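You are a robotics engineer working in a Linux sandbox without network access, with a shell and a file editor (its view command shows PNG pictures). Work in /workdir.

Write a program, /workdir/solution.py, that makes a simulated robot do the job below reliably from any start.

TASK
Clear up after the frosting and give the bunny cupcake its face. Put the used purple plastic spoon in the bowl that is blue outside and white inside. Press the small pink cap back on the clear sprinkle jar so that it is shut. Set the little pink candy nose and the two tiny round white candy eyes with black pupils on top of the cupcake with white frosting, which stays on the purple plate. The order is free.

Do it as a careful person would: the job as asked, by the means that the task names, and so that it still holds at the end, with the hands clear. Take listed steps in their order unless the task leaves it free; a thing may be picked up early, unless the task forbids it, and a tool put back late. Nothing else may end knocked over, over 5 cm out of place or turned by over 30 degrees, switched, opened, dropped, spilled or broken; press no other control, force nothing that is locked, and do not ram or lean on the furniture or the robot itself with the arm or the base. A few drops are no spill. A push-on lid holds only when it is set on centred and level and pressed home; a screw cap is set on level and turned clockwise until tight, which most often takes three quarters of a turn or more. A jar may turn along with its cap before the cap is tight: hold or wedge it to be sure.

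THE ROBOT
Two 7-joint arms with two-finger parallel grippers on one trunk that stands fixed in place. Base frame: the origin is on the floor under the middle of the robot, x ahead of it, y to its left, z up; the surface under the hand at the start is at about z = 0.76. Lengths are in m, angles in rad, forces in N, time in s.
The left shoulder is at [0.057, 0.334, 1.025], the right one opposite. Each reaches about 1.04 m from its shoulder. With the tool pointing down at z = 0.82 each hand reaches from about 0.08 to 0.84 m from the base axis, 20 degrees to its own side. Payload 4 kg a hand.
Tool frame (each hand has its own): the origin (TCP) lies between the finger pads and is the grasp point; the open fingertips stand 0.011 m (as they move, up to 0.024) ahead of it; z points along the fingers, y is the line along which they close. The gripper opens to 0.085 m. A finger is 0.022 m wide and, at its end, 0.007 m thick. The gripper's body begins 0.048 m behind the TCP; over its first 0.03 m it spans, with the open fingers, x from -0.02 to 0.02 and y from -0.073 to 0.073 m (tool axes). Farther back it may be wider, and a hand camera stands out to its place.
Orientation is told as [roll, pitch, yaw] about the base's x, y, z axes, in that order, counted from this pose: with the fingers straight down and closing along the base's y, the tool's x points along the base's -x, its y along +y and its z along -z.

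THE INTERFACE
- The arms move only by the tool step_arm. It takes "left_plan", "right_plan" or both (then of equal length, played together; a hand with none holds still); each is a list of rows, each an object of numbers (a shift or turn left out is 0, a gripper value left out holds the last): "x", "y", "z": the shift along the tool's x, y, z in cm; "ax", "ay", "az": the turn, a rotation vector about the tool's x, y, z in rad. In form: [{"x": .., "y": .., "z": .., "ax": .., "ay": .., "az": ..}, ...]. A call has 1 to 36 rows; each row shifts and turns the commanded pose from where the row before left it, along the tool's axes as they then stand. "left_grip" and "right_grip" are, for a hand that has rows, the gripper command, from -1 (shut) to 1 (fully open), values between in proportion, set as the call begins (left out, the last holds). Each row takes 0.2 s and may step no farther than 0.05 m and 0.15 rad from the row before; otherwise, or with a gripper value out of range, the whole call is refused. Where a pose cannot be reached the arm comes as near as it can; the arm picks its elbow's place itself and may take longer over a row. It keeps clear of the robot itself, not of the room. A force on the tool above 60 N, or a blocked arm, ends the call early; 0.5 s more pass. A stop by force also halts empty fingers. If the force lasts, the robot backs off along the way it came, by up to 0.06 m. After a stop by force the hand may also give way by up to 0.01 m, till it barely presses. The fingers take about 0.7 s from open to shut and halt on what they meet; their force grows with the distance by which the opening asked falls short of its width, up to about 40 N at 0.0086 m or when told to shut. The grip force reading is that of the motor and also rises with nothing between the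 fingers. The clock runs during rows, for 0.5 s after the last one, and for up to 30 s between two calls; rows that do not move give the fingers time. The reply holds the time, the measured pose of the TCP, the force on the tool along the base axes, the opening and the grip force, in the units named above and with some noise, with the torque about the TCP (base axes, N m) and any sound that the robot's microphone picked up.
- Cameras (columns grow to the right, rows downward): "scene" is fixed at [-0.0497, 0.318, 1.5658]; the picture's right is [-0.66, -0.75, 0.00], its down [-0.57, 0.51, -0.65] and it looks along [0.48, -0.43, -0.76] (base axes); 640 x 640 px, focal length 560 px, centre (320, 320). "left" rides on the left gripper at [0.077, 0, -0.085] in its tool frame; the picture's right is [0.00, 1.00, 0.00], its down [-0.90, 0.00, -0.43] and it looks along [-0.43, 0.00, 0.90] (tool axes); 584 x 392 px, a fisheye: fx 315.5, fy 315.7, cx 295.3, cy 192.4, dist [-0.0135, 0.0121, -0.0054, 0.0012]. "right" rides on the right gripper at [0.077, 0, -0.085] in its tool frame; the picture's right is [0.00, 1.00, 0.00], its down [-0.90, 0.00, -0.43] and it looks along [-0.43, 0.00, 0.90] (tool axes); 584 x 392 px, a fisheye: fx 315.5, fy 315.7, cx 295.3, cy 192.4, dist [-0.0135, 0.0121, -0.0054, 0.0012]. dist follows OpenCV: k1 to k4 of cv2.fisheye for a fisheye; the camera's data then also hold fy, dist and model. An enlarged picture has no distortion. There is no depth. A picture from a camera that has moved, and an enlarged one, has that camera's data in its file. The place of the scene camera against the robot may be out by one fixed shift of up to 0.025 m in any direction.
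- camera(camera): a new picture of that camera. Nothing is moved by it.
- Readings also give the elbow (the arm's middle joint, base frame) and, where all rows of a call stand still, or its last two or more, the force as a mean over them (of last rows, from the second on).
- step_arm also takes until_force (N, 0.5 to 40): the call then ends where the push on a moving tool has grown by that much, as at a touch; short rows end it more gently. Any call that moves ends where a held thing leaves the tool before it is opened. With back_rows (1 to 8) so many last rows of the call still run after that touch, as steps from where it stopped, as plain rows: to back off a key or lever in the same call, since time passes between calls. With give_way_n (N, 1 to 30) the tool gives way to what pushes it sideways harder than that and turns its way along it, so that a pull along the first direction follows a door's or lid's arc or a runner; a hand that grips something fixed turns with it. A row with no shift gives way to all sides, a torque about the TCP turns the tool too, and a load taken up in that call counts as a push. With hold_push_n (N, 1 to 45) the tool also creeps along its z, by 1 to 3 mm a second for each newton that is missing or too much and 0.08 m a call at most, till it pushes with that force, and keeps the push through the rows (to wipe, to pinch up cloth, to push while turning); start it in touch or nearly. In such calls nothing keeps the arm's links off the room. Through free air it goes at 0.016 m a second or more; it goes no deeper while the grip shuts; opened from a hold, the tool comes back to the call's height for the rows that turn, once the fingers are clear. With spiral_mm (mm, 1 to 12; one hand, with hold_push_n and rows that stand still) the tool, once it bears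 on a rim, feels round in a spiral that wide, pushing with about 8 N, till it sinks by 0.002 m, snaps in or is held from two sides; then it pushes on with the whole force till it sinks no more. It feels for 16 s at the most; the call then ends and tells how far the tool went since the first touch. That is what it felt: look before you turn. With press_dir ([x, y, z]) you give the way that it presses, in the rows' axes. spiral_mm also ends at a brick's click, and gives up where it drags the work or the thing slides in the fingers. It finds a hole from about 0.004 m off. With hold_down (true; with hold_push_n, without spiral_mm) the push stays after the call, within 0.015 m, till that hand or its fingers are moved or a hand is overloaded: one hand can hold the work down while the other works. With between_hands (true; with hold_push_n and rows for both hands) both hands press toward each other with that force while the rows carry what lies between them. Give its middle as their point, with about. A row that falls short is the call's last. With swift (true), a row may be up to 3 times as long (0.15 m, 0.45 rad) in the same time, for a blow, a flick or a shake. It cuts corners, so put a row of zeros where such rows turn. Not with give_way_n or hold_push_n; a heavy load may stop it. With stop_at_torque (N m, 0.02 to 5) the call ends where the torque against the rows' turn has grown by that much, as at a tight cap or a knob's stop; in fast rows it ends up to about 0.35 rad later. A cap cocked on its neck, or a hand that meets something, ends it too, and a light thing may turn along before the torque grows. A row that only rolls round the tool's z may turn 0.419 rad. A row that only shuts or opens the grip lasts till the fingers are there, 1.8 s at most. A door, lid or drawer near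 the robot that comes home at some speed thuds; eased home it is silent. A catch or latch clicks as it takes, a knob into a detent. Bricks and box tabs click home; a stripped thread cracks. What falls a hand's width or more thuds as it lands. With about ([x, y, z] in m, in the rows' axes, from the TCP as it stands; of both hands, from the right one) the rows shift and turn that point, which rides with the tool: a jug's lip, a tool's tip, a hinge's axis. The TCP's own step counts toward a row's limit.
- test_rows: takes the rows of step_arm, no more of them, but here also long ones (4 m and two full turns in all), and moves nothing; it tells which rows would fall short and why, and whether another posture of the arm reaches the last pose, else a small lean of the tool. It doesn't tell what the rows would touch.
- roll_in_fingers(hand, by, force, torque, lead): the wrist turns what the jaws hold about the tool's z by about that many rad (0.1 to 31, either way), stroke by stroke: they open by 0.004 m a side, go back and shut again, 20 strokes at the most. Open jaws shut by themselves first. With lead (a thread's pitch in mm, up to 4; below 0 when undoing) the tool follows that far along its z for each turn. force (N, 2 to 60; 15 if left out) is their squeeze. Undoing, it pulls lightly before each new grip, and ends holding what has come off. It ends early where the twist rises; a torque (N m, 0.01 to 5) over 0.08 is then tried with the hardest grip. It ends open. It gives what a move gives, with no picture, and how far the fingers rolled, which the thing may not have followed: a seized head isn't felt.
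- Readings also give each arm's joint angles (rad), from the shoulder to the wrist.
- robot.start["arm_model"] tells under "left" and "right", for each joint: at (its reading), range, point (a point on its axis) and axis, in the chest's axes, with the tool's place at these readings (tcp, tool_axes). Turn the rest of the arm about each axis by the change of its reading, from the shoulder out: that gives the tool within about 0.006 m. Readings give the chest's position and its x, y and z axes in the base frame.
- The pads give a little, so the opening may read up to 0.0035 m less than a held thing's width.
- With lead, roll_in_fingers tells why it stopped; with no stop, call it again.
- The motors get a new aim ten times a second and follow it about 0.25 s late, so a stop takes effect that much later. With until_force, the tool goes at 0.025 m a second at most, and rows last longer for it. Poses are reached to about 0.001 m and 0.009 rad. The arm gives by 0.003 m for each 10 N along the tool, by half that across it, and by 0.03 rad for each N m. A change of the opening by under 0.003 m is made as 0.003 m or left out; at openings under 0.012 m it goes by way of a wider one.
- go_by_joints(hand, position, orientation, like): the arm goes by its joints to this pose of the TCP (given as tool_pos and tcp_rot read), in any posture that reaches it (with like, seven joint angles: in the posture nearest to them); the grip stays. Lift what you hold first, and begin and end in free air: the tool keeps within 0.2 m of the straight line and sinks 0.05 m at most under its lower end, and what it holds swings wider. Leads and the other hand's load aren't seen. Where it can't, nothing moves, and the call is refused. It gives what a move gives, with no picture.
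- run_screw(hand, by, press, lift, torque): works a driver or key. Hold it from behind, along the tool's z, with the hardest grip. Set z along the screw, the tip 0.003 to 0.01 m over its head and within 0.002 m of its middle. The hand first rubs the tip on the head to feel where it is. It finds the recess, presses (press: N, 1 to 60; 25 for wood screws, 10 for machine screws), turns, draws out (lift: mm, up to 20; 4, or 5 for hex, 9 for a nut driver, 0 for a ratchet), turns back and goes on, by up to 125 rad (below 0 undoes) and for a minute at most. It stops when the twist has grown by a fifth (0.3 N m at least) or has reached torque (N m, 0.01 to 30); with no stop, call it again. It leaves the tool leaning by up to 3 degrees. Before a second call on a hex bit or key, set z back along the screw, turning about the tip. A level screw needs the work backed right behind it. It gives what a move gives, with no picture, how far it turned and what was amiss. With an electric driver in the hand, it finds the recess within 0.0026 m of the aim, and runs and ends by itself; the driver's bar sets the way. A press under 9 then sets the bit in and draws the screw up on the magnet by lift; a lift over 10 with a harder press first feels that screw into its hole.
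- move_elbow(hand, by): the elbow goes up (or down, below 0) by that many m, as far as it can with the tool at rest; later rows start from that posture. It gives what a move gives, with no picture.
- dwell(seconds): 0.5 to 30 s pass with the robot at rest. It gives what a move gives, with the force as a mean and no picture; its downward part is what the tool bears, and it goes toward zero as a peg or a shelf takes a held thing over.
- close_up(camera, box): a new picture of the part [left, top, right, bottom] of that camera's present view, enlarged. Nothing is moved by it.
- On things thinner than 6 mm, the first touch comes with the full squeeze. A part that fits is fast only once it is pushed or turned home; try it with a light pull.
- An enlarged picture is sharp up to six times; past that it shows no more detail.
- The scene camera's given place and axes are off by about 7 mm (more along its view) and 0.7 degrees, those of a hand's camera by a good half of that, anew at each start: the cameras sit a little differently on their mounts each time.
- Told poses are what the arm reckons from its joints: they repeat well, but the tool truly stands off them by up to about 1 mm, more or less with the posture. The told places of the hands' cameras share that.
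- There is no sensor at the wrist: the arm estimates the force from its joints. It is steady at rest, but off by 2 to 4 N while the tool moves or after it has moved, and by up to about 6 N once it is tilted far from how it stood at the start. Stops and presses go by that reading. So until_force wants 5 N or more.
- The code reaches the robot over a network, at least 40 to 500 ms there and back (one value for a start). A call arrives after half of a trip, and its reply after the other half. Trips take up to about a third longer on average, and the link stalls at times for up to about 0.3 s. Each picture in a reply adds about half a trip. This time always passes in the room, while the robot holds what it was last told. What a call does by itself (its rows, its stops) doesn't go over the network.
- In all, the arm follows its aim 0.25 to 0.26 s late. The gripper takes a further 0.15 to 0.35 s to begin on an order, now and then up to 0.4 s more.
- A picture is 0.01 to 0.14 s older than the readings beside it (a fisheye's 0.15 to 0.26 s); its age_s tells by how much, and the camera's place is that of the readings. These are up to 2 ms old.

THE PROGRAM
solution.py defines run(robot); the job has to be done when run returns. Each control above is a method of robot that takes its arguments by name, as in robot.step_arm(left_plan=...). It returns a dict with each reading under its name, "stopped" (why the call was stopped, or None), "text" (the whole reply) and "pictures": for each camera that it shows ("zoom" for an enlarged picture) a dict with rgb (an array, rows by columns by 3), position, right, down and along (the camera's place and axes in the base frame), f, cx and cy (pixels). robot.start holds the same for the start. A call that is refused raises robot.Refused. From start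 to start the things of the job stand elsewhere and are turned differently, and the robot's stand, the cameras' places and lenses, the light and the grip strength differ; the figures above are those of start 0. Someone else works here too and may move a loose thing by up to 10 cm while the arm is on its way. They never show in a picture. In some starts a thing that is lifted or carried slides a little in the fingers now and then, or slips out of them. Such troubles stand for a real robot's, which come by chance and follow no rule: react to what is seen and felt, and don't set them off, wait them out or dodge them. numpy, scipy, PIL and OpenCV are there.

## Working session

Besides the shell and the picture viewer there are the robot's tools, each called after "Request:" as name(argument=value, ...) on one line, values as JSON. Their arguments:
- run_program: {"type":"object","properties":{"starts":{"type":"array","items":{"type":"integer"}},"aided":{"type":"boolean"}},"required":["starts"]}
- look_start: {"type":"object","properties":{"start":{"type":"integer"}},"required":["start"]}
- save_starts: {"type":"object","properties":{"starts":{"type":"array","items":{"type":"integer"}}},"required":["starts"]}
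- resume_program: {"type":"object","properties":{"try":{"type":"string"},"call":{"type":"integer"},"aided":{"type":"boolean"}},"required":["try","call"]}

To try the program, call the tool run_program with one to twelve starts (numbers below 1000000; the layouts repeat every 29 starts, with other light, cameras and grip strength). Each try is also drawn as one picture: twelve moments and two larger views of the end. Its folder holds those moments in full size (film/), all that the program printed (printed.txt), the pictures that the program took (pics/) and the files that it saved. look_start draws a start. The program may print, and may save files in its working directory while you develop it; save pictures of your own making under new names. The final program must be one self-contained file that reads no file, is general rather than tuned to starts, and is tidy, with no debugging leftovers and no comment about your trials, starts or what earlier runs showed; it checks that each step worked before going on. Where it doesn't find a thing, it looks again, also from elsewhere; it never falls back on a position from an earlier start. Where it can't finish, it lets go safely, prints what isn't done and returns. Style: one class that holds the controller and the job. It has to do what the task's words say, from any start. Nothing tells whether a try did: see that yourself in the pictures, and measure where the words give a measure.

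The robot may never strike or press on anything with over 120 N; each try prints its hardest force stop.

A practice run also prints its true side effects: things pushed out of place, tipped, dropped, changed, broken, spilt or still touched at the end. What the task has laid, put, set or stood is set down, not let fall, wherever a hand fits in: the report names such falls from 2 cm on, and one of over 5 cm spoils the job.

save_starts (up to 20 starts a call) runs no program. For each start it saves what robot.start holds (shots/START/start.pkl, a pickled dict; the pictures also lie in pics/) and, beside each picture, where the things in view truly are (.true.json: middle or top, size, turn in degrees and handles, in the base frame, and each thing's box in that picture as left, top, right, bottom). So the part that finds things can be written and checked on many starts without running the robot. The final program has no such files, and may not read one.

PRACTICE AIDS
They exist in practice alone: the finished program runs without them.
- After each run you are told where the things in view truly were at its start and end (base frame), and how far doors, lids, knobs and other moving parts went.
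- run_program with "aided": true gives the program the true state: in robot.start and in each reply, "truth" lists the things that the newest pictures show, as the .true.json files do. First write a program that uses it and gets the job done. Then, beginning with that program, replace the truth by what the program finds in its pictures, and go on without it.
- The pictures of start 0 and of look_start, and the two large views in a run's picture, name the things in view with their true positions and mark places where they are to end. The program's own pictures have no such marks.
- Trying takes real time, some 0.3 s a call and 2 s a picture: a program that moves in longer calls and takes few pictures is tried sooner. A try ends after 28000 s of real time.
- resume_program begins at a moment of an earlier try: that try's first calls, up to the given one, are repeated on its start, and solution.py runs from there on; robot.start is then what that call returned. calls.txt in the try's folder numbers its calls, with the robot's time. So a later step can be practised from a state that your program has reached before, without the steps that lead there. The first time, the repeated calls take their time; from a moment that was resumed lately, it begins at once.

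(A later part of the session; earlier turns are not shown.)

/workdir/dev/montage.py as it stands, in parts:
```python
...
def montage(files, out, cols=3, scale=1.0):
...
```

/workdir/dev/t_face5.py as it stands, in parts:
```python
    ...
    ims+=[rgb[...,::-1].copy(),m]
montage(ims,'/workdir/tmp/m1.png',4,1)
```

Request:
run_program(starts=[4079,4080,4081,4082,4083,4084,4085,4086,4087,4088,4089,4090])

```text
start 4079: the program ran to its end; ended at 326 s after 171 calls; force stops 0; side effects: none; picture: runs/050_start4079/film.png
truly, at the start (base frame, m): plastic spoon middle [0.285, -0.413, 0.766], turned -11.0 degrees; cereal bowl middle [0.465, -0.245, 0.794], turned 90.0 degrees; sprinkle jar middle [0.334, 0.081, 0.812], turned 84.0 degrees; candy nose middle [0.559, -0.06, 0.762], turned -148.0 degrees; frosted cupcake middle [0.302, -0.076, 0.789]; candy eye middle [0.627, 0.011, 0.762], turned 132.0 degrees; candy eye middle [0.678, 0.156, 0.762], turned 32.0 degrees; jar cap middle [0.38, 0.19, 0.765], turned 90.0 degrees; turntable platter middle [0.615, -0.48, 0.823], turned to 0.0 degrees (shut 0.0, open 360.0); sugar bunny ear middle [0.648, -0.273, 0.765], turned -100.0 degrees; plastic plate middle [0.645, -0.235, 0.77], turned 86.0 degrees; sugar bunny ear middle [0.342, -0.134, 0.765], turned 114.0 degrees; golden syrup bottle flip lid middle [0.57, 0.45, 0.931], turned to -0.0 degrees (shut 0.0, open 150.0); sugar bunny ear middle [0.354, -0.107, 0.765], turned 98.0 degrees; sugar bunny ear middle [0.68, -0.27, 0.765], turned 100.0 degrees; plastic plate middle [0.3, -0.095, 0.77], turned 93.0 degrees
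truly, at the end (base frame, m): plastic spoon middle [0.456, -0.218, 0.806], turned -72.0 degrees; cereal bowl middle [0.465, -0.245, 0.794], turned 90.0 degrees; sprinkle jar middle [0.337, 0.078, 0.812], turned 83.0 degrees; candy nose middle [0.324, -0.076, 0.811], turned -149.0 degrees; frosted cupcake middle [0.302, -0.076, 0.789]; candy eye middle [0.31, -0.061, 0.812], turned 119.0 degrees; candy eye middle [0.31, -0.092, 0.813], turned 57.0 degrees; plain cupcake in a blue case middle [0.34, 0.605, 0.801]; plastic spoon middle [0.36, 0.38, 0.766], turned -174.0 degrees; cooling rack middle [0.45, 0.64, 0.769], turned -180.0 degrees; turntable platter middle [0.615, -0.48, 0.823], turned to 0.0 degrees (shut 0.0, open 360.0); jar cap middle [0.337, 0.078, 0.861], turned 109.0 degrees; sugar bunny ear middle [0.342, -0.134, 0.765], turned 114.0 degrees; liquorice whisker middle [0.278, -0.138, 0.764], turned 150.0 degrees
truly, parts that move: turntable platter turns from 0 (shut) to 360 (open) degrees: 0 at the start, 0 to 0 on the way, 0 at the end; golden syrup bottle flip lid turns from 0 (shut) to 150 (open) degrees: -0 at the start, -0 to -0 on the way, -0 at the end
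At the eye: the eye has been moved, or is hidden from this side

start 4080: the program ran to its end; ended at 291 s after 157 calls; force stops 0; side effects: none; picture: runs/050_start4080/film.png
truly, at the start (base frame, m): plastic spoon middle [0.368, -0.236, 0.766], turned -4.0 degrees; cereal bowl middle [0.589, -0.2, 0.794], turned 90.0 degrees; sprinkle jar middle [0.526, 0.28, 0.812], turned 49.0 degrees; candy nose middle [0.481, -0.195, 0.762], turned -14.0 degrees; frosted cupcake middle [0.426, -0.031, 0.789]; candy eye middle [0.658, 0.0, 0.762], turned -178.0 degrees; candy eye middle [0.553, 0.01, 0.762], turned 119.0 degrees; sugar bunny ear middle [0.466, -0.089, 0.765], turned 114.0 degrees; sugar bunny ear middle [0.478, -0.062, 0.765], turned 98.0 degrees; liquorice whisker middle [0.402, -0.093, 0.764], turned 150.0 degrees; plastic plate middle [0.424, -0.05, 0.77], turned 93.0 degrees; liquorice whisker middle [0.39, -0.068, 0.764], turned 120.0 degrees; liquorice whisker middle [0.369, -0.044, 0.764], turned 90.0 degrees; plastic plate middle [0.769, -0.19, 0.77], turned 86.0 degrees; jar cap middle [0.43, 0.19, 0.765], turned 90.0 degrees; sugar bunny ear middle [0.772, -0.228, 0.765], turned -100.0 degrees
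truly, at the end (base frame, m): plastic spoon middle [0.582, -0.174, 0.807], turned -72.0 degrees; cereal bowl middle [0.589, -0.2, 0.794], turned 90.0 degrees; sprinkle jar middle [0.527, 0.277, 0.812], turned 48.0 degrees; candy nose middle [0.45, -0.032, 0.811], turned -24.0 degrees; frosted cupcake middle [0.426, -0.031, 0.789]; candy eye middle [0.434, -0.016, 0.812], turned 161.0 degrees; candy eye middle [0.432, -0.048, 0.813], turned 158.0 degrees; plain cupcake in a blue case middle [0.39, 0.604, 0.801]; golden syrup bottle flip lid middle [0.62, 0.45, 0.931], turned to -0.0 degrees (shut 0.0, open 150.0); plastic spoon middle [0.484, 0.425, 0.766], turned -174.0 degrees; jar cap middle [0.527, 0.277, 0.861], turned 108.0 degrees; golden syrup bottle middle [0.62, 0.45, 0.843], turned 110.0 degrees; cooling rack middle [0.5, 0.64, 0.769], turned 180.0 degrees; plain cupcake in a yellow case middle [0.61, 0.601, 0.802]; turntable platter middle [0.665, -0.48, 0.823], turned to 0.0 degrees (shut 0.0, open 360.0)
truly, parts that move: golden syrup bottle flip lid turns from 0 (shut) to 150 (open) degrees: -0 at the start, -0 to -0 on the way, -0 at the end; turntable platter turns from 0 (shut) to 360 (open) degrees: 0 at the start, 0 to 0 on the way, 0 at the end

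start 4081: the program ran to its end; ended at 359 s after 162 calls; force stops 0; side effects: none; picture: runs/050_start4081/film.png
truly, at the start (base frame, m): plastic spoon middle [0.436, -0.24, 0.766], turned -100.0 degrees; cereal bowl middle [0.551, -0.15, 0.794], turned 90.0 degrees; sprinkle jar middle [0.464, 0.398, 0.812], turned 47.0 degrees; candy nose middle [0.621, 0.112, 0.762], turned 13.0 degrees; frosted cupcake middle [0.388, 0.019, 0.789]; candy eye middle [0.396, 0.164, 0.762], turned 29.0 degrees; golden syrup bottle flip lid middle [0.57, 0.5, 0.931], turned to -0.0 degrees (shut 0.0, open 150.0); jar cap middle [0.38, 0.24, 0.765], turned 90.0 degrees; golden syrup bottle middle [0.57, 0.5, 0.843], turned 110.0 degrees; sugar bunny ear middle [0.428, -0.039, 0.765], turned 114.0 degrees; sugar bunny ear middle [0.44, -0.012, 0.765], turned 98.0 degrees; plastic spoon middle [0.446, 0.475, 0.766], turned -174.0 degrees; liquorice whisker middle [0.364, -0.043, 0.764], turned 150.0 degrees; plastic plate middle [0.386, 0.0, 0.77], turned 93.0 degrees; liquorice whisker middle [0.352, -0.018, 0.764], turned 120.0 degrees; liquorice whisker middle [0.331, 0.006, 0.764], turned 90.0 degrees
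truly, at the end (base frame, m): plastic spoon middle [0.555, -0.123, 0.806], turned -103.0 degrees; cereal bowl middle [0.551, -0.15, 0.794], turned 90.0 degrees; sprinkle jar middle [0.466, 0.393, 0.812], turned 48.0 degrees; candy nose middle [0.412, 0.019, 0.811], turned 13.0 degrees; frosted cupcake middle [0.388, 0.019, 0.789]; candy eye middle [0.394, 0.035, 0.812], turned 103.0 degrees; candy eye middle [0.393, 0.002, 0.813], turned -125.0 degrees; jar cap middle [0.466, 0.393, 0.861], turned 108.0 degrees; golden syrup bottle flip lid middle [0.57, 0.5, 0.931], turned to -0.0 degrees (shut 0.0, open 150.0); plastic spoon middle [0.446, 0.475, 0.766], turned -174.0 degrees; golden syrup bottle middle [0.57, 0.5, 0.843], turned 110.0 degrees; plain cupcake in a blue case middle [0.34, 0.654, 0.801]; turntable platter middle [0.615, -0.43, 0.823], turned to 0.0 degrees (shut 0.0, open 360.0); cooling rack middle [0.45, 0.69, 0.769], turned 180.0 degrees; plain cupcake in a yellow case middle [0.56, 0.651, 0.802]; plain cupcake in a pink case middle [0.45, 0.73, 0.801]
truly, parts that move: golden syrup bottle flip lid turns from 0 (shut) to 150 (open) degrees: -0 at the start, -0 to -0 on the way, -0 at the end; turntable platter turns from 0 (shut) to 360 (open) degrees: 0 at the start, 0 to 0 on the way, 0 at the end

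start 4082: the program ran to its end; ended at 300 s after 161 calls; force stops 0; side effects: none; picture: runs/050_start4082/film.png
truly, at the start (base frame, m): plastic spoon middle [0.338, -0.49, 0.766], turned 162.0 degrees; cereal bowl middle [0.324, -0.306, 0.794], turned 137.0 degrees; sprinkle jar middle [0.595, 0.208, 0.812], turned 65.0 degrees; candy nose middle [0.533, -0.034, 0.762], turned -111.0 degrees; frosted cupcake middle [0.302, -0.072, 0.789]; candy eye middle [0.601, 0.111, 0.762], turned 60.0 degrees; candy eye middle [0.559, 0.044, 0.762], turned 35.0 degrees; jar cap middle [0.38, 0.19, 0.765], turned 90.0 degrees; turntable platter middle [0.615, -0.48, 0.823], turned to 0.0 degrees (shut 0.0, open 360.0); plastic plate middle [0.645, -0.231, 0.77], turned 86.0 degrees; sugar bunny ear middle [0.648, -0.269, 0.765], turned -100.0 degrees; golden syrup bottle flip lid middle [0.57, 0.45, 0.931], turned to -0.0 degrees (shut 0.0, open 150.0); sugar bunny ear middle [0.342, -0.13, 0.765], turned 114.0 degrees; sugar bunny ear middle [0.354, -0.103, 0.765], turned 98.0 degrees; sugar bunny ear middle [0.68, -0.266, 0.765], turned 100.0 degrees; sugar bunny ear middle [0.685, -0.226, 0.765], turned 82.0 degrees
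truly, at the end (base frame, m): plastic spoon middle [0.332, -0.28, 0.807], turned -106.0 degrees; cereal bowl middle [0.324, -0.306, 0.794], turned 137.0 degrees; sprinkle jar middle [0.6, 0.204, 0.812], turned 65.0 degrees; candy nose middle [0.324, -0.073, 0.811], turned -105.0 degrees; frosted cupcake middle [0.302, -0.072, 0.789]; candy eye middle [0.307, -0.088, 0.813], turned -24.0 degrees; candy eye middle [0.309, -0.058, 0.812], turned -5.0 degrees; plastic spoon middle [0.36, 0.384, 0.766], turned -174.0 degrees; cooling rack middle [0.45, 0.64, 0.769], turned -180.0 degrees; plain cupcake in a pink case middle [0.449, 0.68, 0.801]; turntable platter middle [0.615, -0.48, 0.823], turned to 0.0 degrees (shut 0.0, open 360.0); cake turntable middle [0.615, -0.48, 0.786], turned 90.0 degrees; jar cap middle [0.6, 0.204, 0.861], turned 97.0 degrees; sugar bunny ear middle [0.342, -0.13, 0.765], turned 114.0 degrees; liquorice whisker middle [0.278, -0.134, 0.764], turned 150.0 degrees
truly, parts that move: turntable platter turns from 0 (shut) to 360 (open) degrees: 0 at the start, 0 to 0 on the way, 0 at the end; golden syrup bottle flip lid turns from 0 (shut) to 150 (open) degrees: -0 at the start, -0 to -0 on the way, -0 at the end

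start 4083: the program ran to its end; ended at 292 s after 152 calls; force stops 0; side effects: none; picture: runs/050_start4083/film.png
truly, at the start (base frame, m): plastic spoon middle [0.332, -0.42, 0.766], turned -84.0 degrees; cereal bowl middle [0.515, -0.208, 0.794], turned 90.0 degrees; sprinkle jar middle [0.628, 0.216, 0.812], turned -89.0 degrees; candy nose middle [0.47, -0.08, 0.762], turned 20.0 degrees; frosted cupcake middle [0.352, -0.039, 0.789]; candy eye middle [0.511, -0.073, 0.762], turned 17.0 degrees; candy eye middle [0.452, 0.056, 0.762], turned -103.0 degrees; jar cap middle [0.43, 0.24, 0.765], turned 90.0 degrees; turntable platter middle [0.665, -0.43, 0.823], turned to 0.0 degrees (shut 0.0, open 360.0); sugar bunny ear middle [0.392, -0.097, 0.765], turned 114.0 degrees; sugar bunny ear middle [0.404, -0.07, 0.765], turned 98.0 degrees; liquorice whisker middle [0.328, -0.101, 0.764], turned 150.0 degrees; sugar bunny ear middle [0.698, -0.236, 0.765], turned -100.0 degrees; plastic plate middle [0.695, -0.198, 0.77], turned 86.0 degrees; cake turntable middle [0.665, -0.43, 0.786], turned 90.0 degrees; plastic plate middle [0.35, -0.058, 0.77], turned 93.0 degrees
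truly, at the end (base frame, m): plastic spoon middle [0.512, -0.18, 0.806], turned -85.0 degrees; cereal bowl middle [0.515, -0.208, 0.794], turned 90.0 degrees; sprinkle jar middle [0.627, 0.212, 0.812], turned -89.0 degrees; candy nose middle [0.377, -0.04, 0.81], turned 18.0 degrees; frosted cupcake middle [0.352, -0.039, 0.789]; candy eye middle [0.357, -0.025, 0.812], turned 66.0 degrees; candy eye middle [0.353, -0.054, 0.812], turned -80.0 degrees; plastic spoon middle [0.41, 0.417, 0.766], turned -174.0 degrees; turntable platter middle [0.665, -0.43, 0.823], turned to 0.0 degrees (shut 0.0, open 360.0); cake turntable middle [0.665, -0.43, 0.786], turned 90.0 degrees; jar cap middle [0.627, 0.212, 0.861], turned 92.0 degrees
truly, parts that move: turntable platter turns from 0 (shut) to 360 (open) degrees: 0 at the start, 0 to 0 on the way, 0 at the end; golden syrup bottle flip lid turns from 0 (shut) to 150 (open) degrees: -0 at the start, -0 to -0 on the way, -0 at the end

start 4084: the program ran to its end; ended at 349 s after 184 calls; force stops 0; side effects: none; picture: runs/050_start4084/film.png
truly, at the start (base frame, m): plastic spoon middle [0.375, -0.317, 0.766], turned 27.0 degrees; cereal bowl middle [0.465, -0.165, 0.794], turned 90.0 degrees; sprinkle jar middle [0.584, 0.025, 0.812], turned -141.0 degrees; candy nose middle [0.404, 0.143, 0.762], turned 173.0 degrees; frosted cupcake middle [0.302, 0.004, 0.789]; candy eye middle [0.604, 0.158, 0.762], turned -17.0 degrees; candy eye middle [0.477, 0.11, 0.762], turned -71.0 degrees; golden syrup bottle flip lid middle [0.57, 0.45, 0.931], turned to -0.0 degrees (shut 0.0, open 150.0); jar cap middle [0.38, 0.19, 0.765], turned 90.0 degrees; sugar bunny ear middle [0.342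, -0.054, 0.765], turned 114.0 degrees; sugar bunny ear middle [0.354, -0.027, 0.765], turned 98.0 degrees; liquorice whisker middle [0.278, -0.058, 0.764], turned 150.0 degrees; golden syrup bottle middle [0.57, 0.45, 0.843], turned 110.0 degrees; plastic plate middle [0.3, -0.015, 0.77], turned 93.0 degrees; liquorice whisker middle [0.266, -0.033, 0.764], turned 120.0 degrees; plastic plate middle [0.645, -0.155, 0.77], turned 86.0 degrees
truly, at the end (base frame, m): plastic spoon middle [0.472, -0.19, 0.807], turned 108.0 degrees; cereal bowl middle [0.465, -0.165, 0.794], turned 90.0 degrees; sprinkle jar middle [0.585, 0.021, 0.812], turned -140.0 degrees; candy nose middle [0.324, 0.004, 0.811], turned 172.0 degrees; frosted cupcake middle [0.302, 0.004, 0.789]; candy eye middle [0.308, 0.019, 0.812], turned 61.0 degrees; candy eye middle [0.308, -0.013, 0.813], turned -133.0 degrees; plastic spoon middle [0.36, 0.46, 0.766], turned -174.0 degrees; golden syrup bottle middle [0.57, 0.45, 0.843], turned 110.0 degrees; cooling rack middle [0.45, 0.64, 0.769], turned -180.0 degrees; plain cupcake in a pink case middle [0.449, 0.68, 0.801]; plain cupcake in a yellow case middle [0.559, 0.601, 0.802]; turntable platter middle [0.615, -0.48, 0.823], turned to 0.0 degrees (shut 0.0, open 360.0)
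truly, parts that move: golden syrup bottle flip lid turns from 0 (shut) to 150 (open) degrees: -0 at the start, -0 to -0 on the way, -0 at the end; turntable platter turns from 0 (shut) to 360 (open) degrees: 0 at the start, 0 to 0 on the way, 0 at the end
At the nose: the nose has been moved, or is hidden from this side

start 4085: the program ran to its end; ended at 328 s after 154 calls; force stops 0; side effects: none; picture: runs/050_start4085/film.png
truly, at the start (base frame, m): plastic spoon middle [0.483, -0.454, 0.766], turned -98.0 degrees; cereal bowl middle [0.515, -0.193, 0.794], turned 90.0 degrees; sprinkle jar middle [0.657, 0.151, 0.812], turned -28.0 degrees; candy nose middle [0.608, 0.069, 0.762], turned -172.0 degrees; frosted cupcake middle [0.352, -0.024, 0.789]; jar cap middle [0.43, 0.24, 0.765], turned 90.0 degrees; golden syrup bottle flip lid middle [0.62, 0.5, 0.931], turned to -0.0 degrees (shut 0.0, open 150.0); sugar bunny ear middle [0.392, -0.082, 0.765], turned 114.0 degrees; turntable platter middle [0.665, -0.43, 0.823], turned to 0.0 degrees (shut 0.0, open 360.0); sugar bunny ear middle [0.404, -0.055, 0.765], turned 98.0 degrees; plastic plate middle [0.695, -0.183, 0.77], turned 86.0 degrees; sugar bunny ear middle [0.698, -0.221, 0.765], turned -100.0 degrees; liquorice whisker middle [0.328, -0.086, 0.764], turned 150.0 degrees; plastic spoon middle [0.41, 0.432, 0.766], turned -174.0 degrees; plastic plate middle [0.35, -0.043, 0.77], turned 93.0 degrees; golden syrup bottle middle [0.62, 0.5, 0.843], turned 110.0 degrees
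truly, at the end (base frame, m): plastic spoon middle [0.518, -0.168, 0.808], turned -100.0 degrees; cereal bowl middle [0.515, -0.193, 0.794], turned 90.0 degrees; sprinkle jar middle [0.658, 0.147, 0.812], turned -27.0 degrees; candy nose middle [0.373, -0.024, 0.811], turned -177.0 degrees; frosted cupcake middle [0.352, -0.024, 0.789]; candy eye middle [0.358, -0.041, 0.813], turned -32.0 degrees; candy eye middle [0.359, -0.009, 0.812], turned 99.0 degrees; golden syrup bottle flip lid middle [0.62, 0.5, 0.931], turned to -0.0 degrees (shut 0.0, open 150.0); plastic spoon middle [0.41, 0.432, 0.766], turned -174.0 degrees; plain cupcake in a blue case middle [0.389, 0.655, 0.801]; golden syrup bottle middle [0.62, 0.5, 0.843], turned 110.0 degrees; cooling rack middle [0.5, 0.69, 0.769], turned -180.0 degrees; plain cupcake in a pink case middle [0.499, 0.73, 0.801]; turntable platter middle [0.665, -0.43, 0.823], turned to 0.0 degrees (shut 0.0, open 360.0); plain cupcake in a yellow case middle [0.609, 0.651, 0.802]; cake turntable middle [0.665, -0.43, 0.786], turned 90.0 degrees
truly, parts that move: golden syrup bottle flip lid turns from 0 (shut) to 150 (open) degrees: -0 at the start, -0 to -0 on the way, -0 at the end; turntable platter turns from 0 (shut) to 360 (open) degrees: 0 at the start, 0 to 0 on the way, 0 at the end

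start 4086: the program ran to its end; ended at 357 s after 156 calls; force stops 0; side effects: none; picture: runs/050_start4086/film.png
truly, at the start (base frame, m): plastic spoon middle [0.317, -0.436, 0.766], turned 51.0 degrees; cereal bowl middle [0.465, -0.191, 0.794], turned 90.0 degrees; sprinkle jar middle [0.708, 0.227, 0.812], turned -119.0 degrees; candy nose middle [0.586, 0.048, 0.762], turned -167.0 degrees; frosted cupcake middle [0.302, -0.022, 0.789]; candy eye middle [0.628, 0.226, 0.762], turned 126.0 degrees; jar cap middle [0.38, 0.24, 0.765], turned 90.0 degrees; golden syrup bottle flip lid middle [0.57, 0.5, 0.931], turned to -0.0 degrees (shut 0.0, open 150.0); sugar bunny ear middle [0.342, -0.08, 0.765], turned 114.0 degrees; sugar bunny ear middle [0.354, -0.053, 0.765], turned 98.0 degrees; plastic plate middle [0.3, -0.041, 0.77], turned 93.0 degrees; plastic spoon middle [0.36, 0.434, 0.766], turned -174.0 degrees; liquorice whisker middle [0.278, -0.084, 0.764], turned 150.0 degrees; liquorice whisker middle [0.266, -0.059, 0.764], turned 120.0 degrees; plastic plate middle [0.645, -0.181, 0.77], turned 86.0 degrees; golden syrup bottle middle [0.57, 0.5, 0.843], turned 110.0 degrees
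truly, at the end (base frame, m): plastic spoon middle [0.471, -0.216, 0.808], turned 105.0 degrees; cereal bowl middle [0.465, -0.191, 0.794], turned 90.0 degrees; sprinkle jar middle [0.708, 0.223, 0.812], turned -120.0 degrees; candy nose middle [0.324, -0.024, 0.811], turned -163.0 degrees; frosted cupcake middle [0.302, -0.022, 0.789]; candy eye middle [0.309, -0.006, 0.812], turned 54.0 degrees; candy eye middle [0.306, -0.037, 0.812], turned 86.0 degrees; plastic spoon middle [0.36, 0.434, 0.766], turned -174.0 degrees; golden syrup bottle middle [0.57, 0.5, 0.843], turned 110.0 degrees; plain cupcake in a blue case middle [0.339, 0.655, 0.801]; turntable platter middle [0.615, -0.43, 0.823], turned to 0.0 degrees (shut 0.0, open 360.0); cooling rack middle [0.45, 0.69, 0.769], turned -180.0 degrees; plain cupcake in a pink case middle [0.449, 0.73, 0.801]; cake turntable middle [0.615, -0.43, 0.786], turned 90.0 degrees; ramekin middle [0.675, 0.445, 0.783], turned 90.0 degrees
truly, parts that move: golden syrup bottle flip lid turns from 0 (shut) to 150 (open) degrees: -0 at the start, -0 to -0 on the way, -0 at the end; turntable platter turns from 0 (shut) to 360 (open) degrees: 0 at the start, 0 to 0 on the way, 0 at the end

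start 4087: the program ran to its end; ended at 327 s after 153 calls; force stops 0; side effects: none; picture: runs/050_start4087/film.png
truly, at the start (base frame, m): plastic spoon middle [0.357, -0.365, 0.766], turned -109.0 degrees; cereal bowl middle [0.51, -0.25, 0.794], turned 90.0 degrees; sprinkle jar middle [0.7, 0.17, 0.812], turned 127.0 degrees; candy nose middle [0.384, 0.093, 0.762], turned 164.0 degrees; frosted cupcake middle [0.347, -0.081, 0.789]; candy eye middle [0.525, 0.109, 0.762], turned 147.0 degrees; golden syrup bottle flip lid middle [0.57, 0.4, 0.931], turned to -0.0 degrees (shut 0.0, open 150.0); jar cap middle [0.38, 0.14, 0.765], turned 90.0 degrees; sugar bunny ear middle [0.387, -0.139, 0.765], turned 114.0 degrees; sugar bunny ear middle [0.399, -0.112, 0.765], turned 98.0 degrees; liquorice whisker middle [0.323, -0.143, 0.764], turned 150.0 degrees; plastic plate middle [0.345, -0.1, 0.77], turned 93.0 degrees; liquorice whisker middle [0.311, -0.118, 0.764], turned 120.0 degrees; golden syrup bottle middle [0.57, 0.4, 0.843], turned 110.0 degrees; plastic spoon middle [0.405, 0.375, 0.766], turned -174.0 degrees
truly, at the end (base frame, m): plastic spoon middle [0.521, -0.224, 0.806], turned -112.0 degrees; cereal bowl middle [0.51, -0.25, 0.794], turned 90.0 degrees; sprinkle jar middle [0.702, 0.173, 0.812], turned 127.0 degrees; candy nose middle [0.372, -0.082, 0.81], turned 165.0 degrees; frosted cupcake middle [0.347, -0.081, 0.789]; candy eye middle [0.35, -0.096, 0.812], turned -10.0 degrees; candy eye middle [0.356, -0.065, 0.812], turned 123.0 degrees; plain cupcake in a blue case middle [0.34, 0.555, 0.801]; plastic spoon middle [0.405, 0.375, 0.766], turned -174.0 degrees; cooling rack middle [0.45, 0.59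, 0.769], turned -180.0 degrees; turntable platter middle [0.615, -0.53, 0.823], turned to 0.0 degrees (shut 0.0, open 360.0); cake turntable middle [0.615, -0.53, 0.786], turned 90.0 degrees; liquorice whisker middle [0.323, -0.143, 0.764], turned 150.0 degrees; sugar bunny ear middle [0.387, -0.139, 0.765], turned 114.0 degrees
truly, parts that move: golden syrup bottle flip lid turns from 0 (shut) to 150 (open) degrees: -0 at the start, -0 to -0 on the way, -0 at the end; turntable platter turns from 0 (shut) to 360 (open) degrees: 0 at the start, 0 to 0 on the way, 0 at the end

start 4088: the program ran to its end; ended at 336 s after 169 calls; force stops 0; side effects: none; picture: runs/050_start4088/film.png
truly, at the start (base frame, m): plastic spoon middle [0.319, -0.379, 0.766], turned -61.0 degrees; cereal bowl middle [0.565, -0.258, 0.794], turned -86.0 degrees; sprinkle jar middle [0.51, 0.351, 0.812], turned -128.0 degrees; candy nose middle [0.577, 0.138, 0.762], turned 108.0 degrees; frosted cupcake middle [0.414, -0.031, 0.789]; candy eye middle [0.638, 0.132, 0.762], turned 33.0 degrees; sugar bunny ear middle [0.454, -0.089, 0.765], turned 114.0 degrees; liquorice whisker middle [0.39, -0.093, 0.764], turned 150.0 degrees; sugar bunny ear middle [0.466, -0.062, 0.765], turned 98.0 degrees; plastic plate middle [0.412, -0.05, 0.77], turned 93.0 degrees; golden syrup bottle flip lid middle [0.62, 0.45, 0.931], turned to -0.0 degrees (shut 0.0, open 150.0); jar cap middle [0.43, 0.19, 0.765], turned 90.0 degrees; plastic spoon middle [0.472, 0.425, 0.766], turned -174.0 degrees; golden syrup bottle middle [0.62, 0.45, 0.843], turned 110.0 degrees
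truly, at the end (base frame, m): plastic spoon middle [0.575, -0.233, 0.808], turned -112.0 degrees; cereal bowl middle [0.565, -0.258, 0.794], turned -86.0 degrees; sprinkle jar middle [0.512, 0.347, 0.812], turned -126.0 degrees; candy nose middle [0.437, -0.031, 0.811], turned 104.0 degrees; frosted cupcake middle [0.414, -0.031, 0.789]; candy eye middle [0.42, -0.016, 0.812], turned 12.0 degrees; candy eye middle [0.42, -0.048, 0.813], turned -91.0 degrees; jar cap middle [0.512, 0.347, 0.861], turned 90.0 degrees; plain cupcake in a blue case middle [0.39, 0.604, 0.801]; golden syrup bottle flip lid middle [0.62, 0.45, 0.931], turned to -0.0 degrees (shut 0.0, open 150.0); plastic spoon middle [0.472, 0.425, 0.766], turned -174.0 degrees; golden syrup bottle middle [0.62, 0.45, 0.843], turned 110.0 degrees; cooling rack middle [0.5, 0.64, 0.769], turned 180.0 degrees; plain cupcake in a yellow case middle [0.61, 0.601, 0.802]; turntable platter middle [0.665, -0.48, 0.823], turned to 0.0 degrees (shut 0.0, open 360.0); cake turntable middle [0.665, -0.48, 0.786], turned 90.0 degrees
truly, parts that move: golden syrup bottle flip lid turns from 0 (shut) to 150 (open) degrees: -0 at the start, -0 to -0 on the way, -0 at the end; turntable platter turns from 0 (shut) to 360 (open) degrees: 0 at the start, 0 to 0 on the way, 0 at the end
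At the eye: the eye has been moved, or is hidden from this side

start 4089: the program ran to its end; ended at 453 s after 245 calls; force stops 0; side effects: none; picture: runs/050_start4089/film.png
truly, at the start (base frame, m): plastic spoon middle [0.295, -0.181, 0.766], turned 63.0 degrees; cereal bowl middle [0.518, -0.15, 0.794], turned 90.0 degrees; sprinkle jar middle [0.346, 0.171, 0.812], turned -173.0 degrees; candy nose middle [0.575, 0.167, 0.762], turned 112.0 degrees; frosted cupcake middle [0.355, 0.019, 0.789]; candy eye middle [0.474, 0.249, 0.762], turned -170.0 degrees; golden syrup bottle flip lid middle [0.57, 0.5, 0.931], turned to -0.0 degrees (shut 0.0, open 150.0); jar cap middle [0.38, 0.24, 0.765], turned 90.0 degrees; golden syrup bottle middle [0.57, 0.5, 0.843], turned 110.0 degrees; plastic spoon middle [0.413, 0.475, 0.766], turned -174.0 degrees; sugar bunny ear middle [0.395, -0.039, 0.765], turned 114.0 degrees; sugar bunny ear middle [0.407, -0.012, 0.765], turned 98.0 degrees; liquorice whisker middle [0.331, -0.043, 0.764], turned 150.0 degrees; plastic plate middle [0.353, 0.0, 0.77], turned 93.0 degrees; liquorice whisker middle [0.319, -0.018, 0.764], turned 120.0 degrees; liquorice whisker middle [0.298, 0.006, 0.764], turned 90.0 degrees
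truly, at the end (base frame, m): plastic spoon middle [0.525, -0.175, 0.808], turned 107.0 degrees; cereal bowl middle [0.518, -0.15, 0.794], turned 90.0 degrees; sprinkle jar middle [0.348, 0.167, 0.812], turned -172.0 degrees; candy nose middle [0.369, 0.006, 0.811], turned 124.0 degrees; frosted cupcake middle [0.348, 0.002, 0.789]; candy eye middle [0.35, 0.018, 0.812], turned 152.0 degrees; candy eye middle [0.356, -0.013, 0.812], turned -33.0 degrees; plastic spoon middle [0.413, 0.475, 0.766], turned -174.0 degrees; golden syrup bottle middle [0.57, 0.5, 0.843], turned 110.0 degrees; plain cupcake in a blue case middle [0.339, 0.655, 0.801]; turntable platter middle [0.615, -0.43, 0.823], turned to 0.0 degrees (shut 0.0, open 360.0); cooling rack middle [0.45, 0.69, 0.769], turned -180.0 degrees; plain cupcake in a pink case middle [0.449, 0.73, 0.801]; jar cap middle [0.348, 0.167, 0.861], turned 94.0 degrees; cake turntable middle [0.615, -0.43, 0.786], turned 90.0 degrees
truly, parts that move: golden syrup bottle flip lid turns from 0 (shut) to 150 (open) degrees: -0 at the start, -0 to -0 on the way, -0 at the end; turntable platter turns from 0 (shut) to 360 (open) degrees: 0 at the start, 0 to 0 on the way, 0 at the end
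At the eye: the eye is not seen on the cupcake

start 4090: the program ran to its end; ended at 352 s after 161 calls; force stops 0; side effects: none; picture: runs/050_start4090/film.png
truly, at the start (base frame, m): plastic spoon middle [0.522, -0.38, 0.766], turned 8.0 degrees; cereal bowl middle [0.562, -0.25, 0.794], turned 90.0 degrees; sprinkle jar middle [0.408, 0.055, 0.812], turned -70.0 degrees; candy nose middle [0.593, 0.152, 0.762], turned 168.0 degrees; frosted cupcake middle [0.399, -0.081, 0.789]; candy eye middle [0.712, 0.178, 0.762], turned 156.0 degrees; candy eye middle [0.642, 0.044, 0.762], turned 102.0 degrees; jar cap middle [0.43, 0.14, 0.765], turned 90.0 degrees; sugar bunny ear middle [0.439, -0.139, 0.765], turned 114.0 degrees; sugar bunny ear middle [0.451, -0.112, 0.765], turned 98.0 degrees; plastic plate middle [0.397, -0.1, 0.77], turned 93.0 degrees; liquorice whisker middle [0.375, -0.143, 0.764], turned 150.0 degrees; liquorice whisker middle [0.363, -0.118, 0.764], turned 120.0 degrees; golden syrup bottle flip lid middle [0.62, 0.4, 0.931], turned to -0.0 degrees (shut 0.0, open 150.0); plastic spoon middle [0.457, 0.375, 0.766], turned -174.0 degrees; golden syrup bottle middle [0.62, 0.4, 0.843], turned 110.0 degrees
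truly, at the end (base frame, m): plastic spoon middle [0.556, -0.224, 0.808], turned -76.0 degrees; cereal bowl middle [0.562, -0.25, 0.794], turned 90.0 degrees; sprinkle jar middle [0.413, 0.05, 0.812], turned -69.0 degrees; candy nose middle [0.421, -0.081, 0.811], turned 160.0 degrees; frosted cupcake middle [0.399, -0.081, 0.789]; candy eye middle [0.403, -0.098, 0.813], turned 49.0 degrees; candy eye middle [0.406, -0.065, 0.812], turned 87.0 degrees; plastic spoon middle [0.457, 0.375, 0.766], turned -174.0 degrees; plain cupcake in a pink case middle [0.499, 0.63, 0.801]; cooling rack middle [0.5, 0.59, 0.769], turned -180.0 degrees; golden syrup bottle middle [0.62, 0.4, 0.843], turned 110.0 degrees; turntable platter middle [0.665, -0.53, 0.823], turned to 0.0 degrees (shut 0.0, open 360.0); cake turntable middle [0.665, -0.53, 0.786], turned 90.0 degrees; liquorice whisker middle [0.375, -0.143, 0.764], turned 150.0 degrees; sugar bunny ear middle [0.439, -0.139, 0.765], turned 114.0 degrees
truly, parts that move: golden syrup bottle flip lid turns from 0 (shut) to 150 (open) degrees: -0 at the start, -0 to -0 on the way, -0 at the end; turntable platter turns from 0 (shut) to 360 (open) degrees: 0 at the start, 0 to 0 on the way, 0 at the end
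```

View /workdir/runs/050_start4089/film.png

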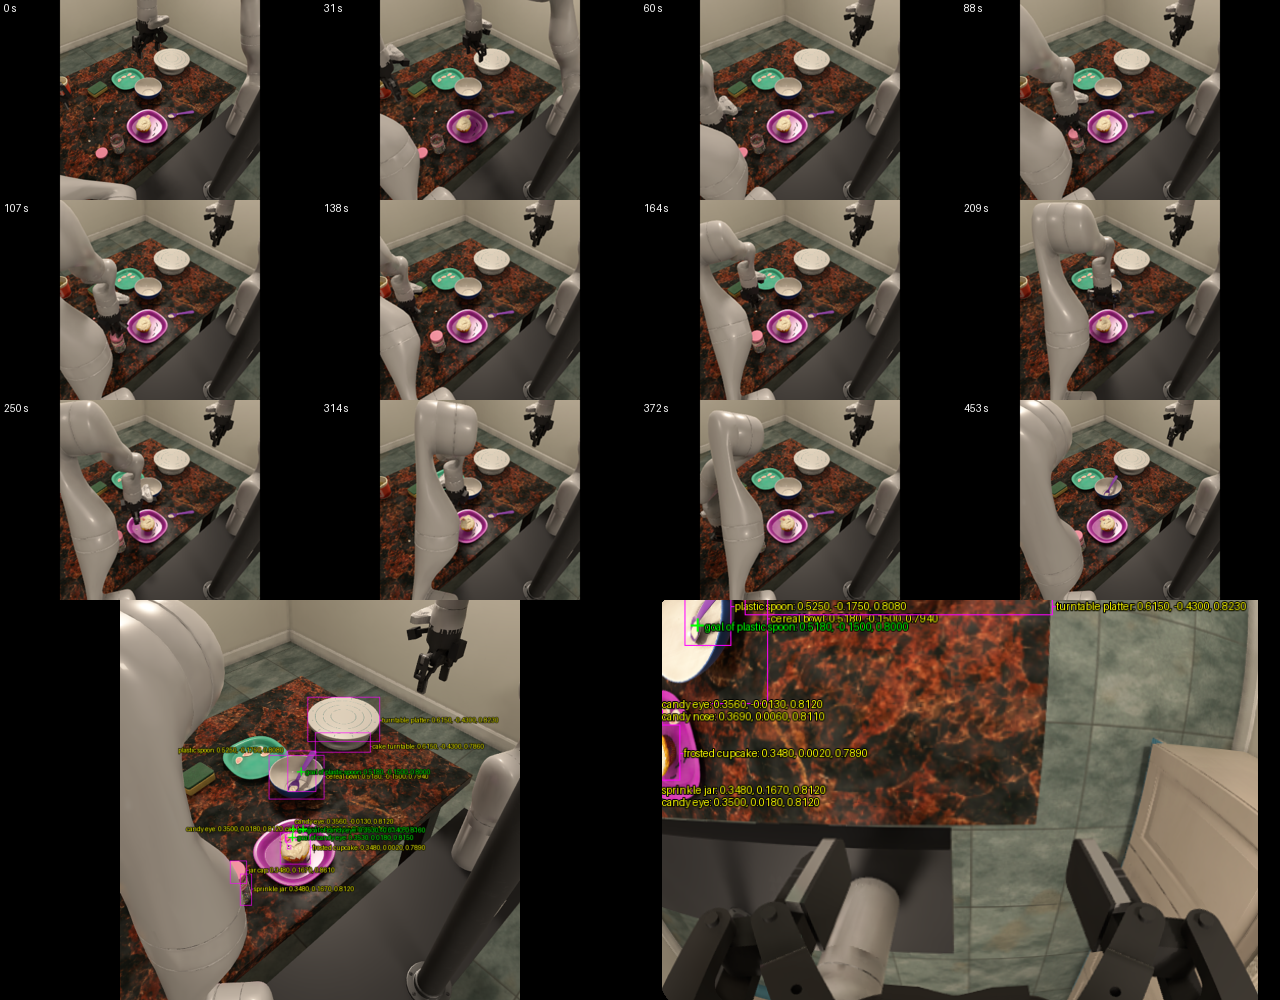

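```bash
cd /workdir; ls runs/050_start4084 runs/050_start4084/film; cat runs/050_start4089/calls.txt | cut -c1-170 | sed -n 70,200p
```

```text
runs/050_start4084:
calls.txt
film
film.png
pics
printed.txt
solution.py

runs/050_start4084/film:
00_0s.png
01_19s.png
02_46s.png
03_79s.png
04_96s.png
05_117s.png
06_142s.png
07_171s.png
08_201s.png
09_253s.png
10_300s.png
11_349s.png
70 129.6 s step_arm
71 132.2 s step_arm
72 138.4 s step_arm
73 140.2 s step_arm
74 142.8 s step_arm
75 147.3 s step_arm
76 147.4 s camera
77 149.8 s step_arm
78 151.5 s step_arm
79 153.3 s step_arm
80 155.5 s step_arm
81 155.6 s camera
82 155.9 s close_up
83 156.2 s camera
84 160.3 s step_arm
85 160.4 s camera
86 160.7 s close_up
87 163.8 s step_arm
88 164.0 s close_up
89 165.8 s step_arm
90 167.2 s step_arm
91 170.0 s step_arm
92 171.8 s step_arm
93 174.4 s step_arm
94 174.5 s close_up
95 178.6 s step_arm
96 180.4 s step_arm
97 180.5 s camera
98 182.6 s step_arm
99 184.4 s step_arm
100 186.2 s step_arm
101 188.3 s step_arm
102 188.4 s camera
103 188.8 s close_up
104 189.1 s camera
105 191.2 s step_arm
106 193.2 s step_arm
107 197.1 s step_arm
108 197.2 s camera
109 197.6 s close_up
110 197.8 s camera
111 201.6 s step_arm
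112 201.7 s close_up
113 205.1 s step_arm
114 205.2 s close_up
115 209.4 s step_arm
116 209.5 s close_up
117 213.8 s step_arm
118 213.8 s close_up
119 217.0 s step_arm
120 220.2 s step_arm
121 224.4 s step_arm
122 225.4 s step_arm
123 227.2 s step_arm
124 231.2 s step_arm
125 231.2 s camera
126 231.7 s close_up
127 231.9 s camera
128 236.8 s step_arm
129 236.9 s camera
130 237.2 s close_up
131 240.7 s step_arm
132 244.5 s step_arm
133 246.9 s step_arm
134 247.8 s step_arm
135 249.7 s step_arm
136 253.6 s step_arm
137 253.7 s camera
138 254.0 s close_up
139 254.3 s camera
140 259.1 s step_arm
141 259.2 s camera
142 259.5 s close_up
143 263.4 s step_arm
144 266.6 s step_arm
145 268.1 s step_arm
146 269.5 s step_arm
147 271.9 s step_arm
148 273.7 s step_arm
149 276.3 s step_arm
150 276.4 s close_up
151 279.6 s step_arm
152 281.4 s step_arm
153 281.4 s camera
154 283.6 s step_arm
155 285.2 s step_arm
156 287.0 s step_arm
157 290.9 s step_arm
158 291.1 s camera
159 291.4 s close_up
160 291.8 s camera
161 294.4 s step_arm
162 294.5 s camera
163 294.8 s close_up
164 295.1 s camera
165 302.0 s step_arm
166 302.1 s close_up
167 305.5 s step_arm
168 305.6 s close_up
169 309.8 s step_arm
170 309.8 s close_up
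171 314.1 s step_arm
172 314.2 s close_up
173 317.6 s step_arm
174 317.7 s close_up
175 320.4 s step_arm
176 320.5 s camera
177 320.8 s close_up
178 326.6 s step_arm
179 331.7 s step_arm
180 331.8 s camera
181 332.1 s close_up
182 335.4 s step_arm
183 335.5 s camera
184 335.9 s close_up
185 339.0 s step_arm
186 339.1 s camera
187 339.5 s close_up
188 342.7 s step_arm
189 342.8 s camera
190 343.1 s close_up
191 347.5 s step_arm
192 352.9 s step_arm
193 353.0 s camera
194 353.3 s close_up
195 358.4 s step_arm
196 358.6 s camera
197 358.8 s close_up
198 361.8 s step_arm
199 361.9 s close_up
200 363.7 s step_arm
```

```bash
cd /workdir; ls runs/050_start4089/pics | grep png | tr '\n' ' '; echo; ls runs/050_start4084/pics | grep png | tr '\n' ' '; cat dev/montage.py
```

```text
000_left.png 000_right.png 000_scene.png 008_left.png 009_right.png 011_left.png 013_right.png 015_left.png 016_right.png 019_left.png 020_right.png 022_left.png 023_right.png 026_zoom.png 027_zoom.png 031_left.png 032_zoom.png 033_zoom.png 036_left.png 037_zoom.png 041_zoom.png 052_zoom.png 056_zoom.png 065_zoom.png 076_left.png 077_zoom.png 078_left.png 081_left.png 082_zoom.png 084_zoom.png 095_left.png 101_left.png 102_zoom.png 103_left.png 105_left.png 106_zoom.png 109_zoom.png 116_zoom.png 119_left.png 125_left.png 126_zoom.png 127_left.png 132_left.png 133_zoom.png 134_left.png 136_zoom.png 138_zoom.png 141_zoom.png 143_zoom.png 151_left.png 152_zoom.png 153_left.png 156_left.png 157_zoom.png 165_left.png 166_zoom.png 167_left.png 169_left.png 170_zoom.png 179_zoom.png 183_left.png 188_left.png 189_zoom.png 190_left.png 193_left.png 194_zoom.png 195_left.png 197_zoom.png 199_zoom.png 201_zoom.png 204_zoom.png 206_zoom.png 208_left.png 209_zoom.png 213_right.png 214_zoom.png 216_right.png 217_zoom.png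 219_right.png 220_zoom.png 222_right.png 223_zoom.png 227_left.png 228_zoom.png 230_left.png 231_zoom.png 233_zoom.png 244_zoom.png 247_left.png 253_left.png 254_zoom.png 255_left.png 258_right.png 259_right.png 261_right.png 263_right.png 273_right.png 281_right.png 282_right.png 
000_left.png 000_right.png 000_scene.png 005_left.png 006_right.png 009_left.png 010_right.png 012_left.png 014_right.png 016_left.png 017_right.png 020_left.png 021_right.png 024_zoom.png 025_zoom.png 029_left.png 030_zoom.png 031_zoom.png 034_left.png 035_zoom.png 039_zoom.png 047_zoom.png 051_zoom.png 060_zoom.png 069_zoom.png 083_left.png 084_zoom.png 085_left.png 088_left.png 089_zoom.png 092_zoom.png 098_left.png 099_zoom.png 100_left.png 102_left.png 103_zoom.png 106_left.png 107_zoom.png 109_zoom.png 117_left.png 124_left.png 125_zoom.png 126_left.png 128_left.png 129_zoom.png 131_zoom.png 143_zoom.png 147_left.png 152_left.png 153_zoom.png 154_left.png 157_left.png 158_zoom.png 160_zoom.png 171_zoom.png 178_zoom.png 181_left.png 187_left.png 188_zoom.png 189_left.png 193_right.png 194_right.png 196_right.png 198_right.png 208_right.png 216_right.png 217_right.png import sys, cv2, numpy as np
def montage(files, out, cols=3, scale=1.0):
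    ims=[cv2.imread(f) if isinstance(f,str) else f for f in files]
    h=max(i.shape[0] for i in ims); w=max(i.shape[1] for i in ims)
    rows=(len(ims)+cols-1)//cols
    M=np.zeros((rows*h,cols*w,3),np.uint8)
    for k,i in enumerate(ims):
        r,c=divmod(k,cols); M[r*h:r*h+i.shape[0],c*w:c*w+i.shape[1]]=i
    if scale!=1: M=cv2.resize(M,None,fx=scale,fy=scale,interpolation=cv2.INTER_AREA if scale<1 else cv2.INTER_CUBIC)
    cv2.imwrite(out,M)
if __name__=='__main__':
    montage(sys.argv[4:],sys.argv[1],int(sys.argv[2]),float(sys.argv[3]))
```

```bash
cd /workdir; cat > dev/pm.py <<'E'
import sys,glob,cv2
from montage import montage
cols,size=int(sys.argv[1]),int(sys.argv[2]); ims=[]
for a in sys.argv[3:]:
    run,idx=a.split(':')
    for i in idx.split(','):
        f=glob.glob('/workdir/runs/%s/pics/%03d_*.png'%(run,int(i)))[0]; im=cv2.imread(f); s=size/max(im.shape[:2])
        im=cv2.resize(im,None,fx=s,fy=s,interpolation=cv2.INTER_AREA); cv2.putText(im,run[-4:]+':'+i,(3,14),0,0.5,(0,255,0),1); ims.append(im)
montage(ims,'/workdir/tmp/m1.png',cols,1)
E
cd dev; python3 pm.py 5 280 050_start4089:109,116,119,126,133,136,138,141,143,152,157,166,170,179,183,189,194,197,199,201,204,206,209,228,254
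```

```text
(no output)
```

View /workdir/tmp/m1.png

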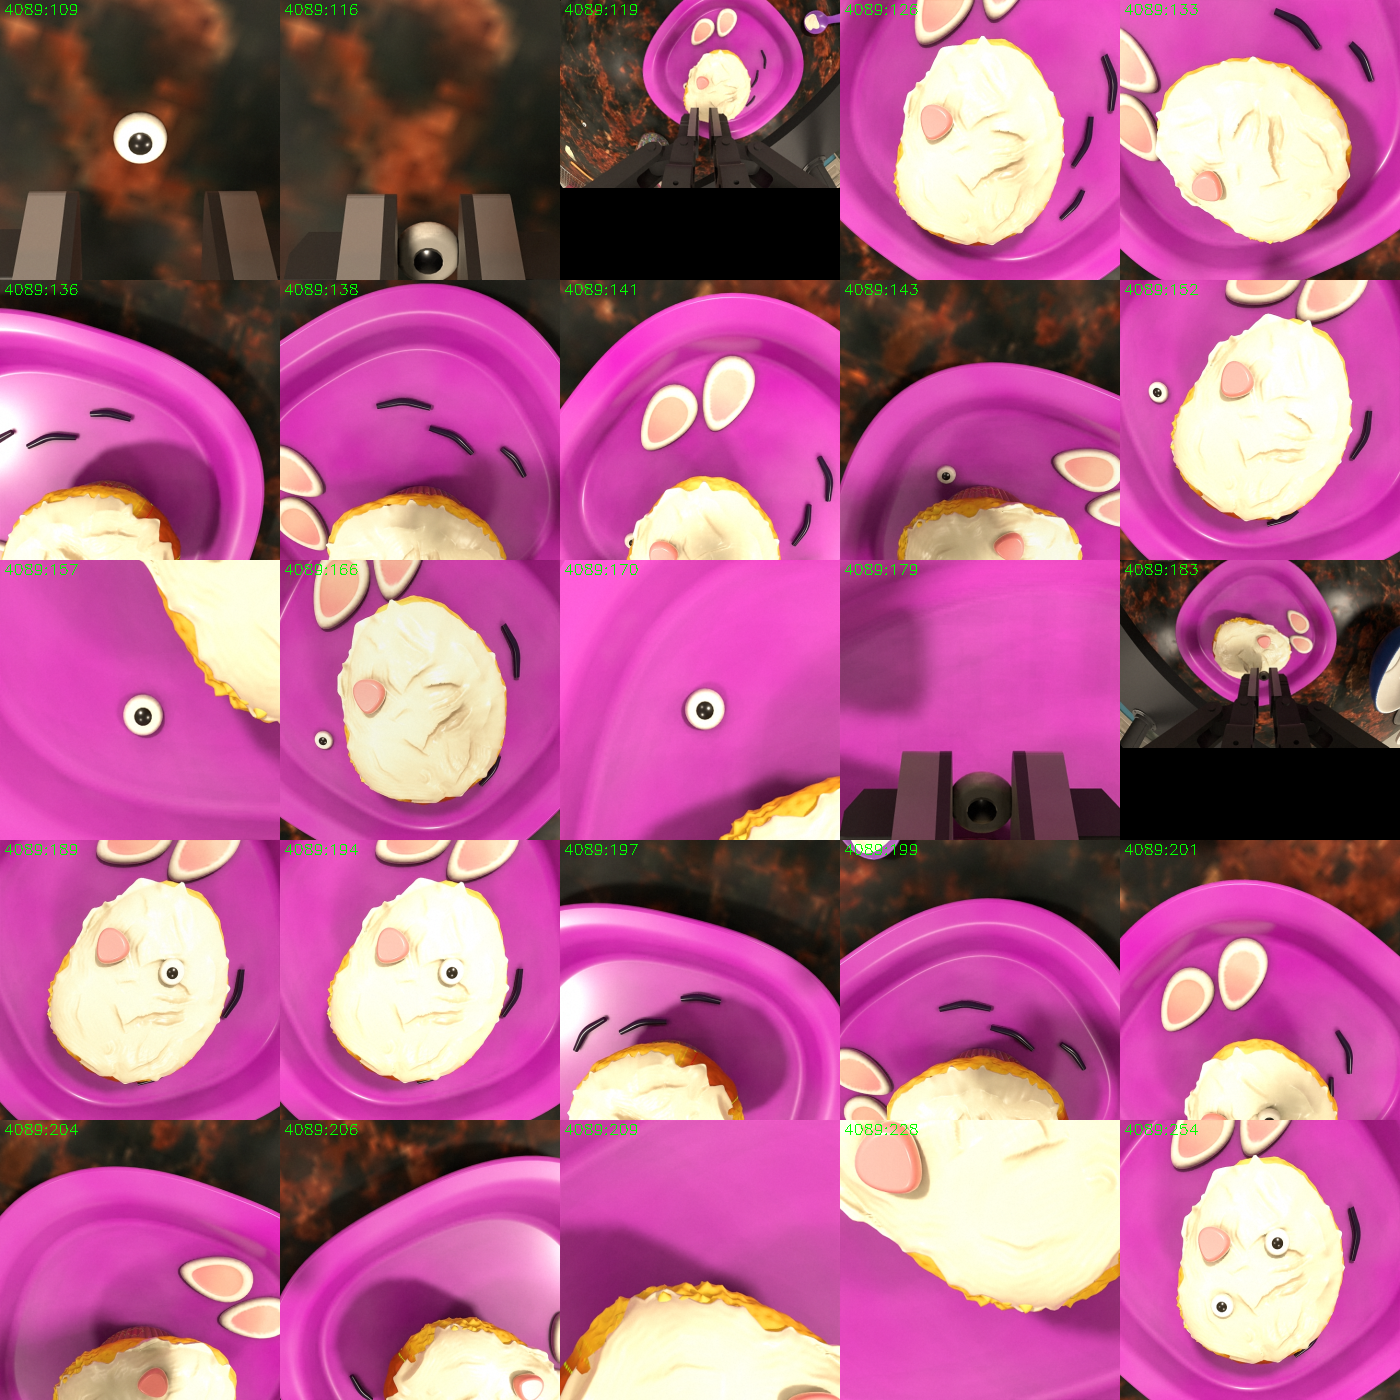

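```bash
cd /workdir; python3 - <<'E'
import sys,glob,cv2
sys.path.insert(0,'dev')
from montage import montage
ims=[]
for s in (4084,4085,4086,4087):
    F=sorted(glob.glob('runs/050_start%d/film/*.png'%s))
    print(s,[f.split('/')[-1] for f in F], cv2.imread(F[0]).shape)
    for k in (5,6,7,8,9,10):
        im=cv2.imread(F[k]); h=im.shape[0]; im=im[int(h*.3):int(h*.8),0:int(h*.5)]
        im=cv2.resize(im,(240,240),interpolation=cv2.INTER_AREA); cv2.putText(im,'%d %s'%(s,F[k].split('_')[-1]),(3,14),0,.5,(0,255,0),1); ims.append(im)
montage(ims,'tmp/m1.png',6,1)
E
cat runs/050_start408[4-7]/printed.txt
```

```text
4084 ['00_0s.png', '01_19s.png', '02_46s.png', '03_79s.png', '04_96s.png', '05_117s.png', '06_142s.png', '07_171s.png', '08_201s.png', '09_253s.png', '10_300s.png', '11_349s.png'] (400, 640, 3)
4085 ['00_0s.png', '01_20s.png', '02_47s.png', '03_67s.png', '04_89s.png', '05_107s.png', '06_133s.png', '07_164s.png', '08_194s.png', '09_233s.png', '10_284s.png', '11_328s.png'] (400, 640, 3)
4086 ['00_0s.png', '01_25s.png', '02_48s.png', '03_71s.png', '04_92s.png', '05_113s.png', '06_144s.png', '07_173s.png', '08_208s.png', '09_249s.png', '10_312s.png', '11_357s.png'] (400, 640, 3)
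4087 ['00_0s.png', '01_20s.png', '02_48s.png', '03_64s.png', '04_84s.png', '05_104s.png', '06_138s.png', '07_167s.png', '08_201s.png', '09_241s.png', '10_288s.png', '11_327s.png'] (400, 640, 3)
At the nose: the nose has been moved, or is hidden from this side
```

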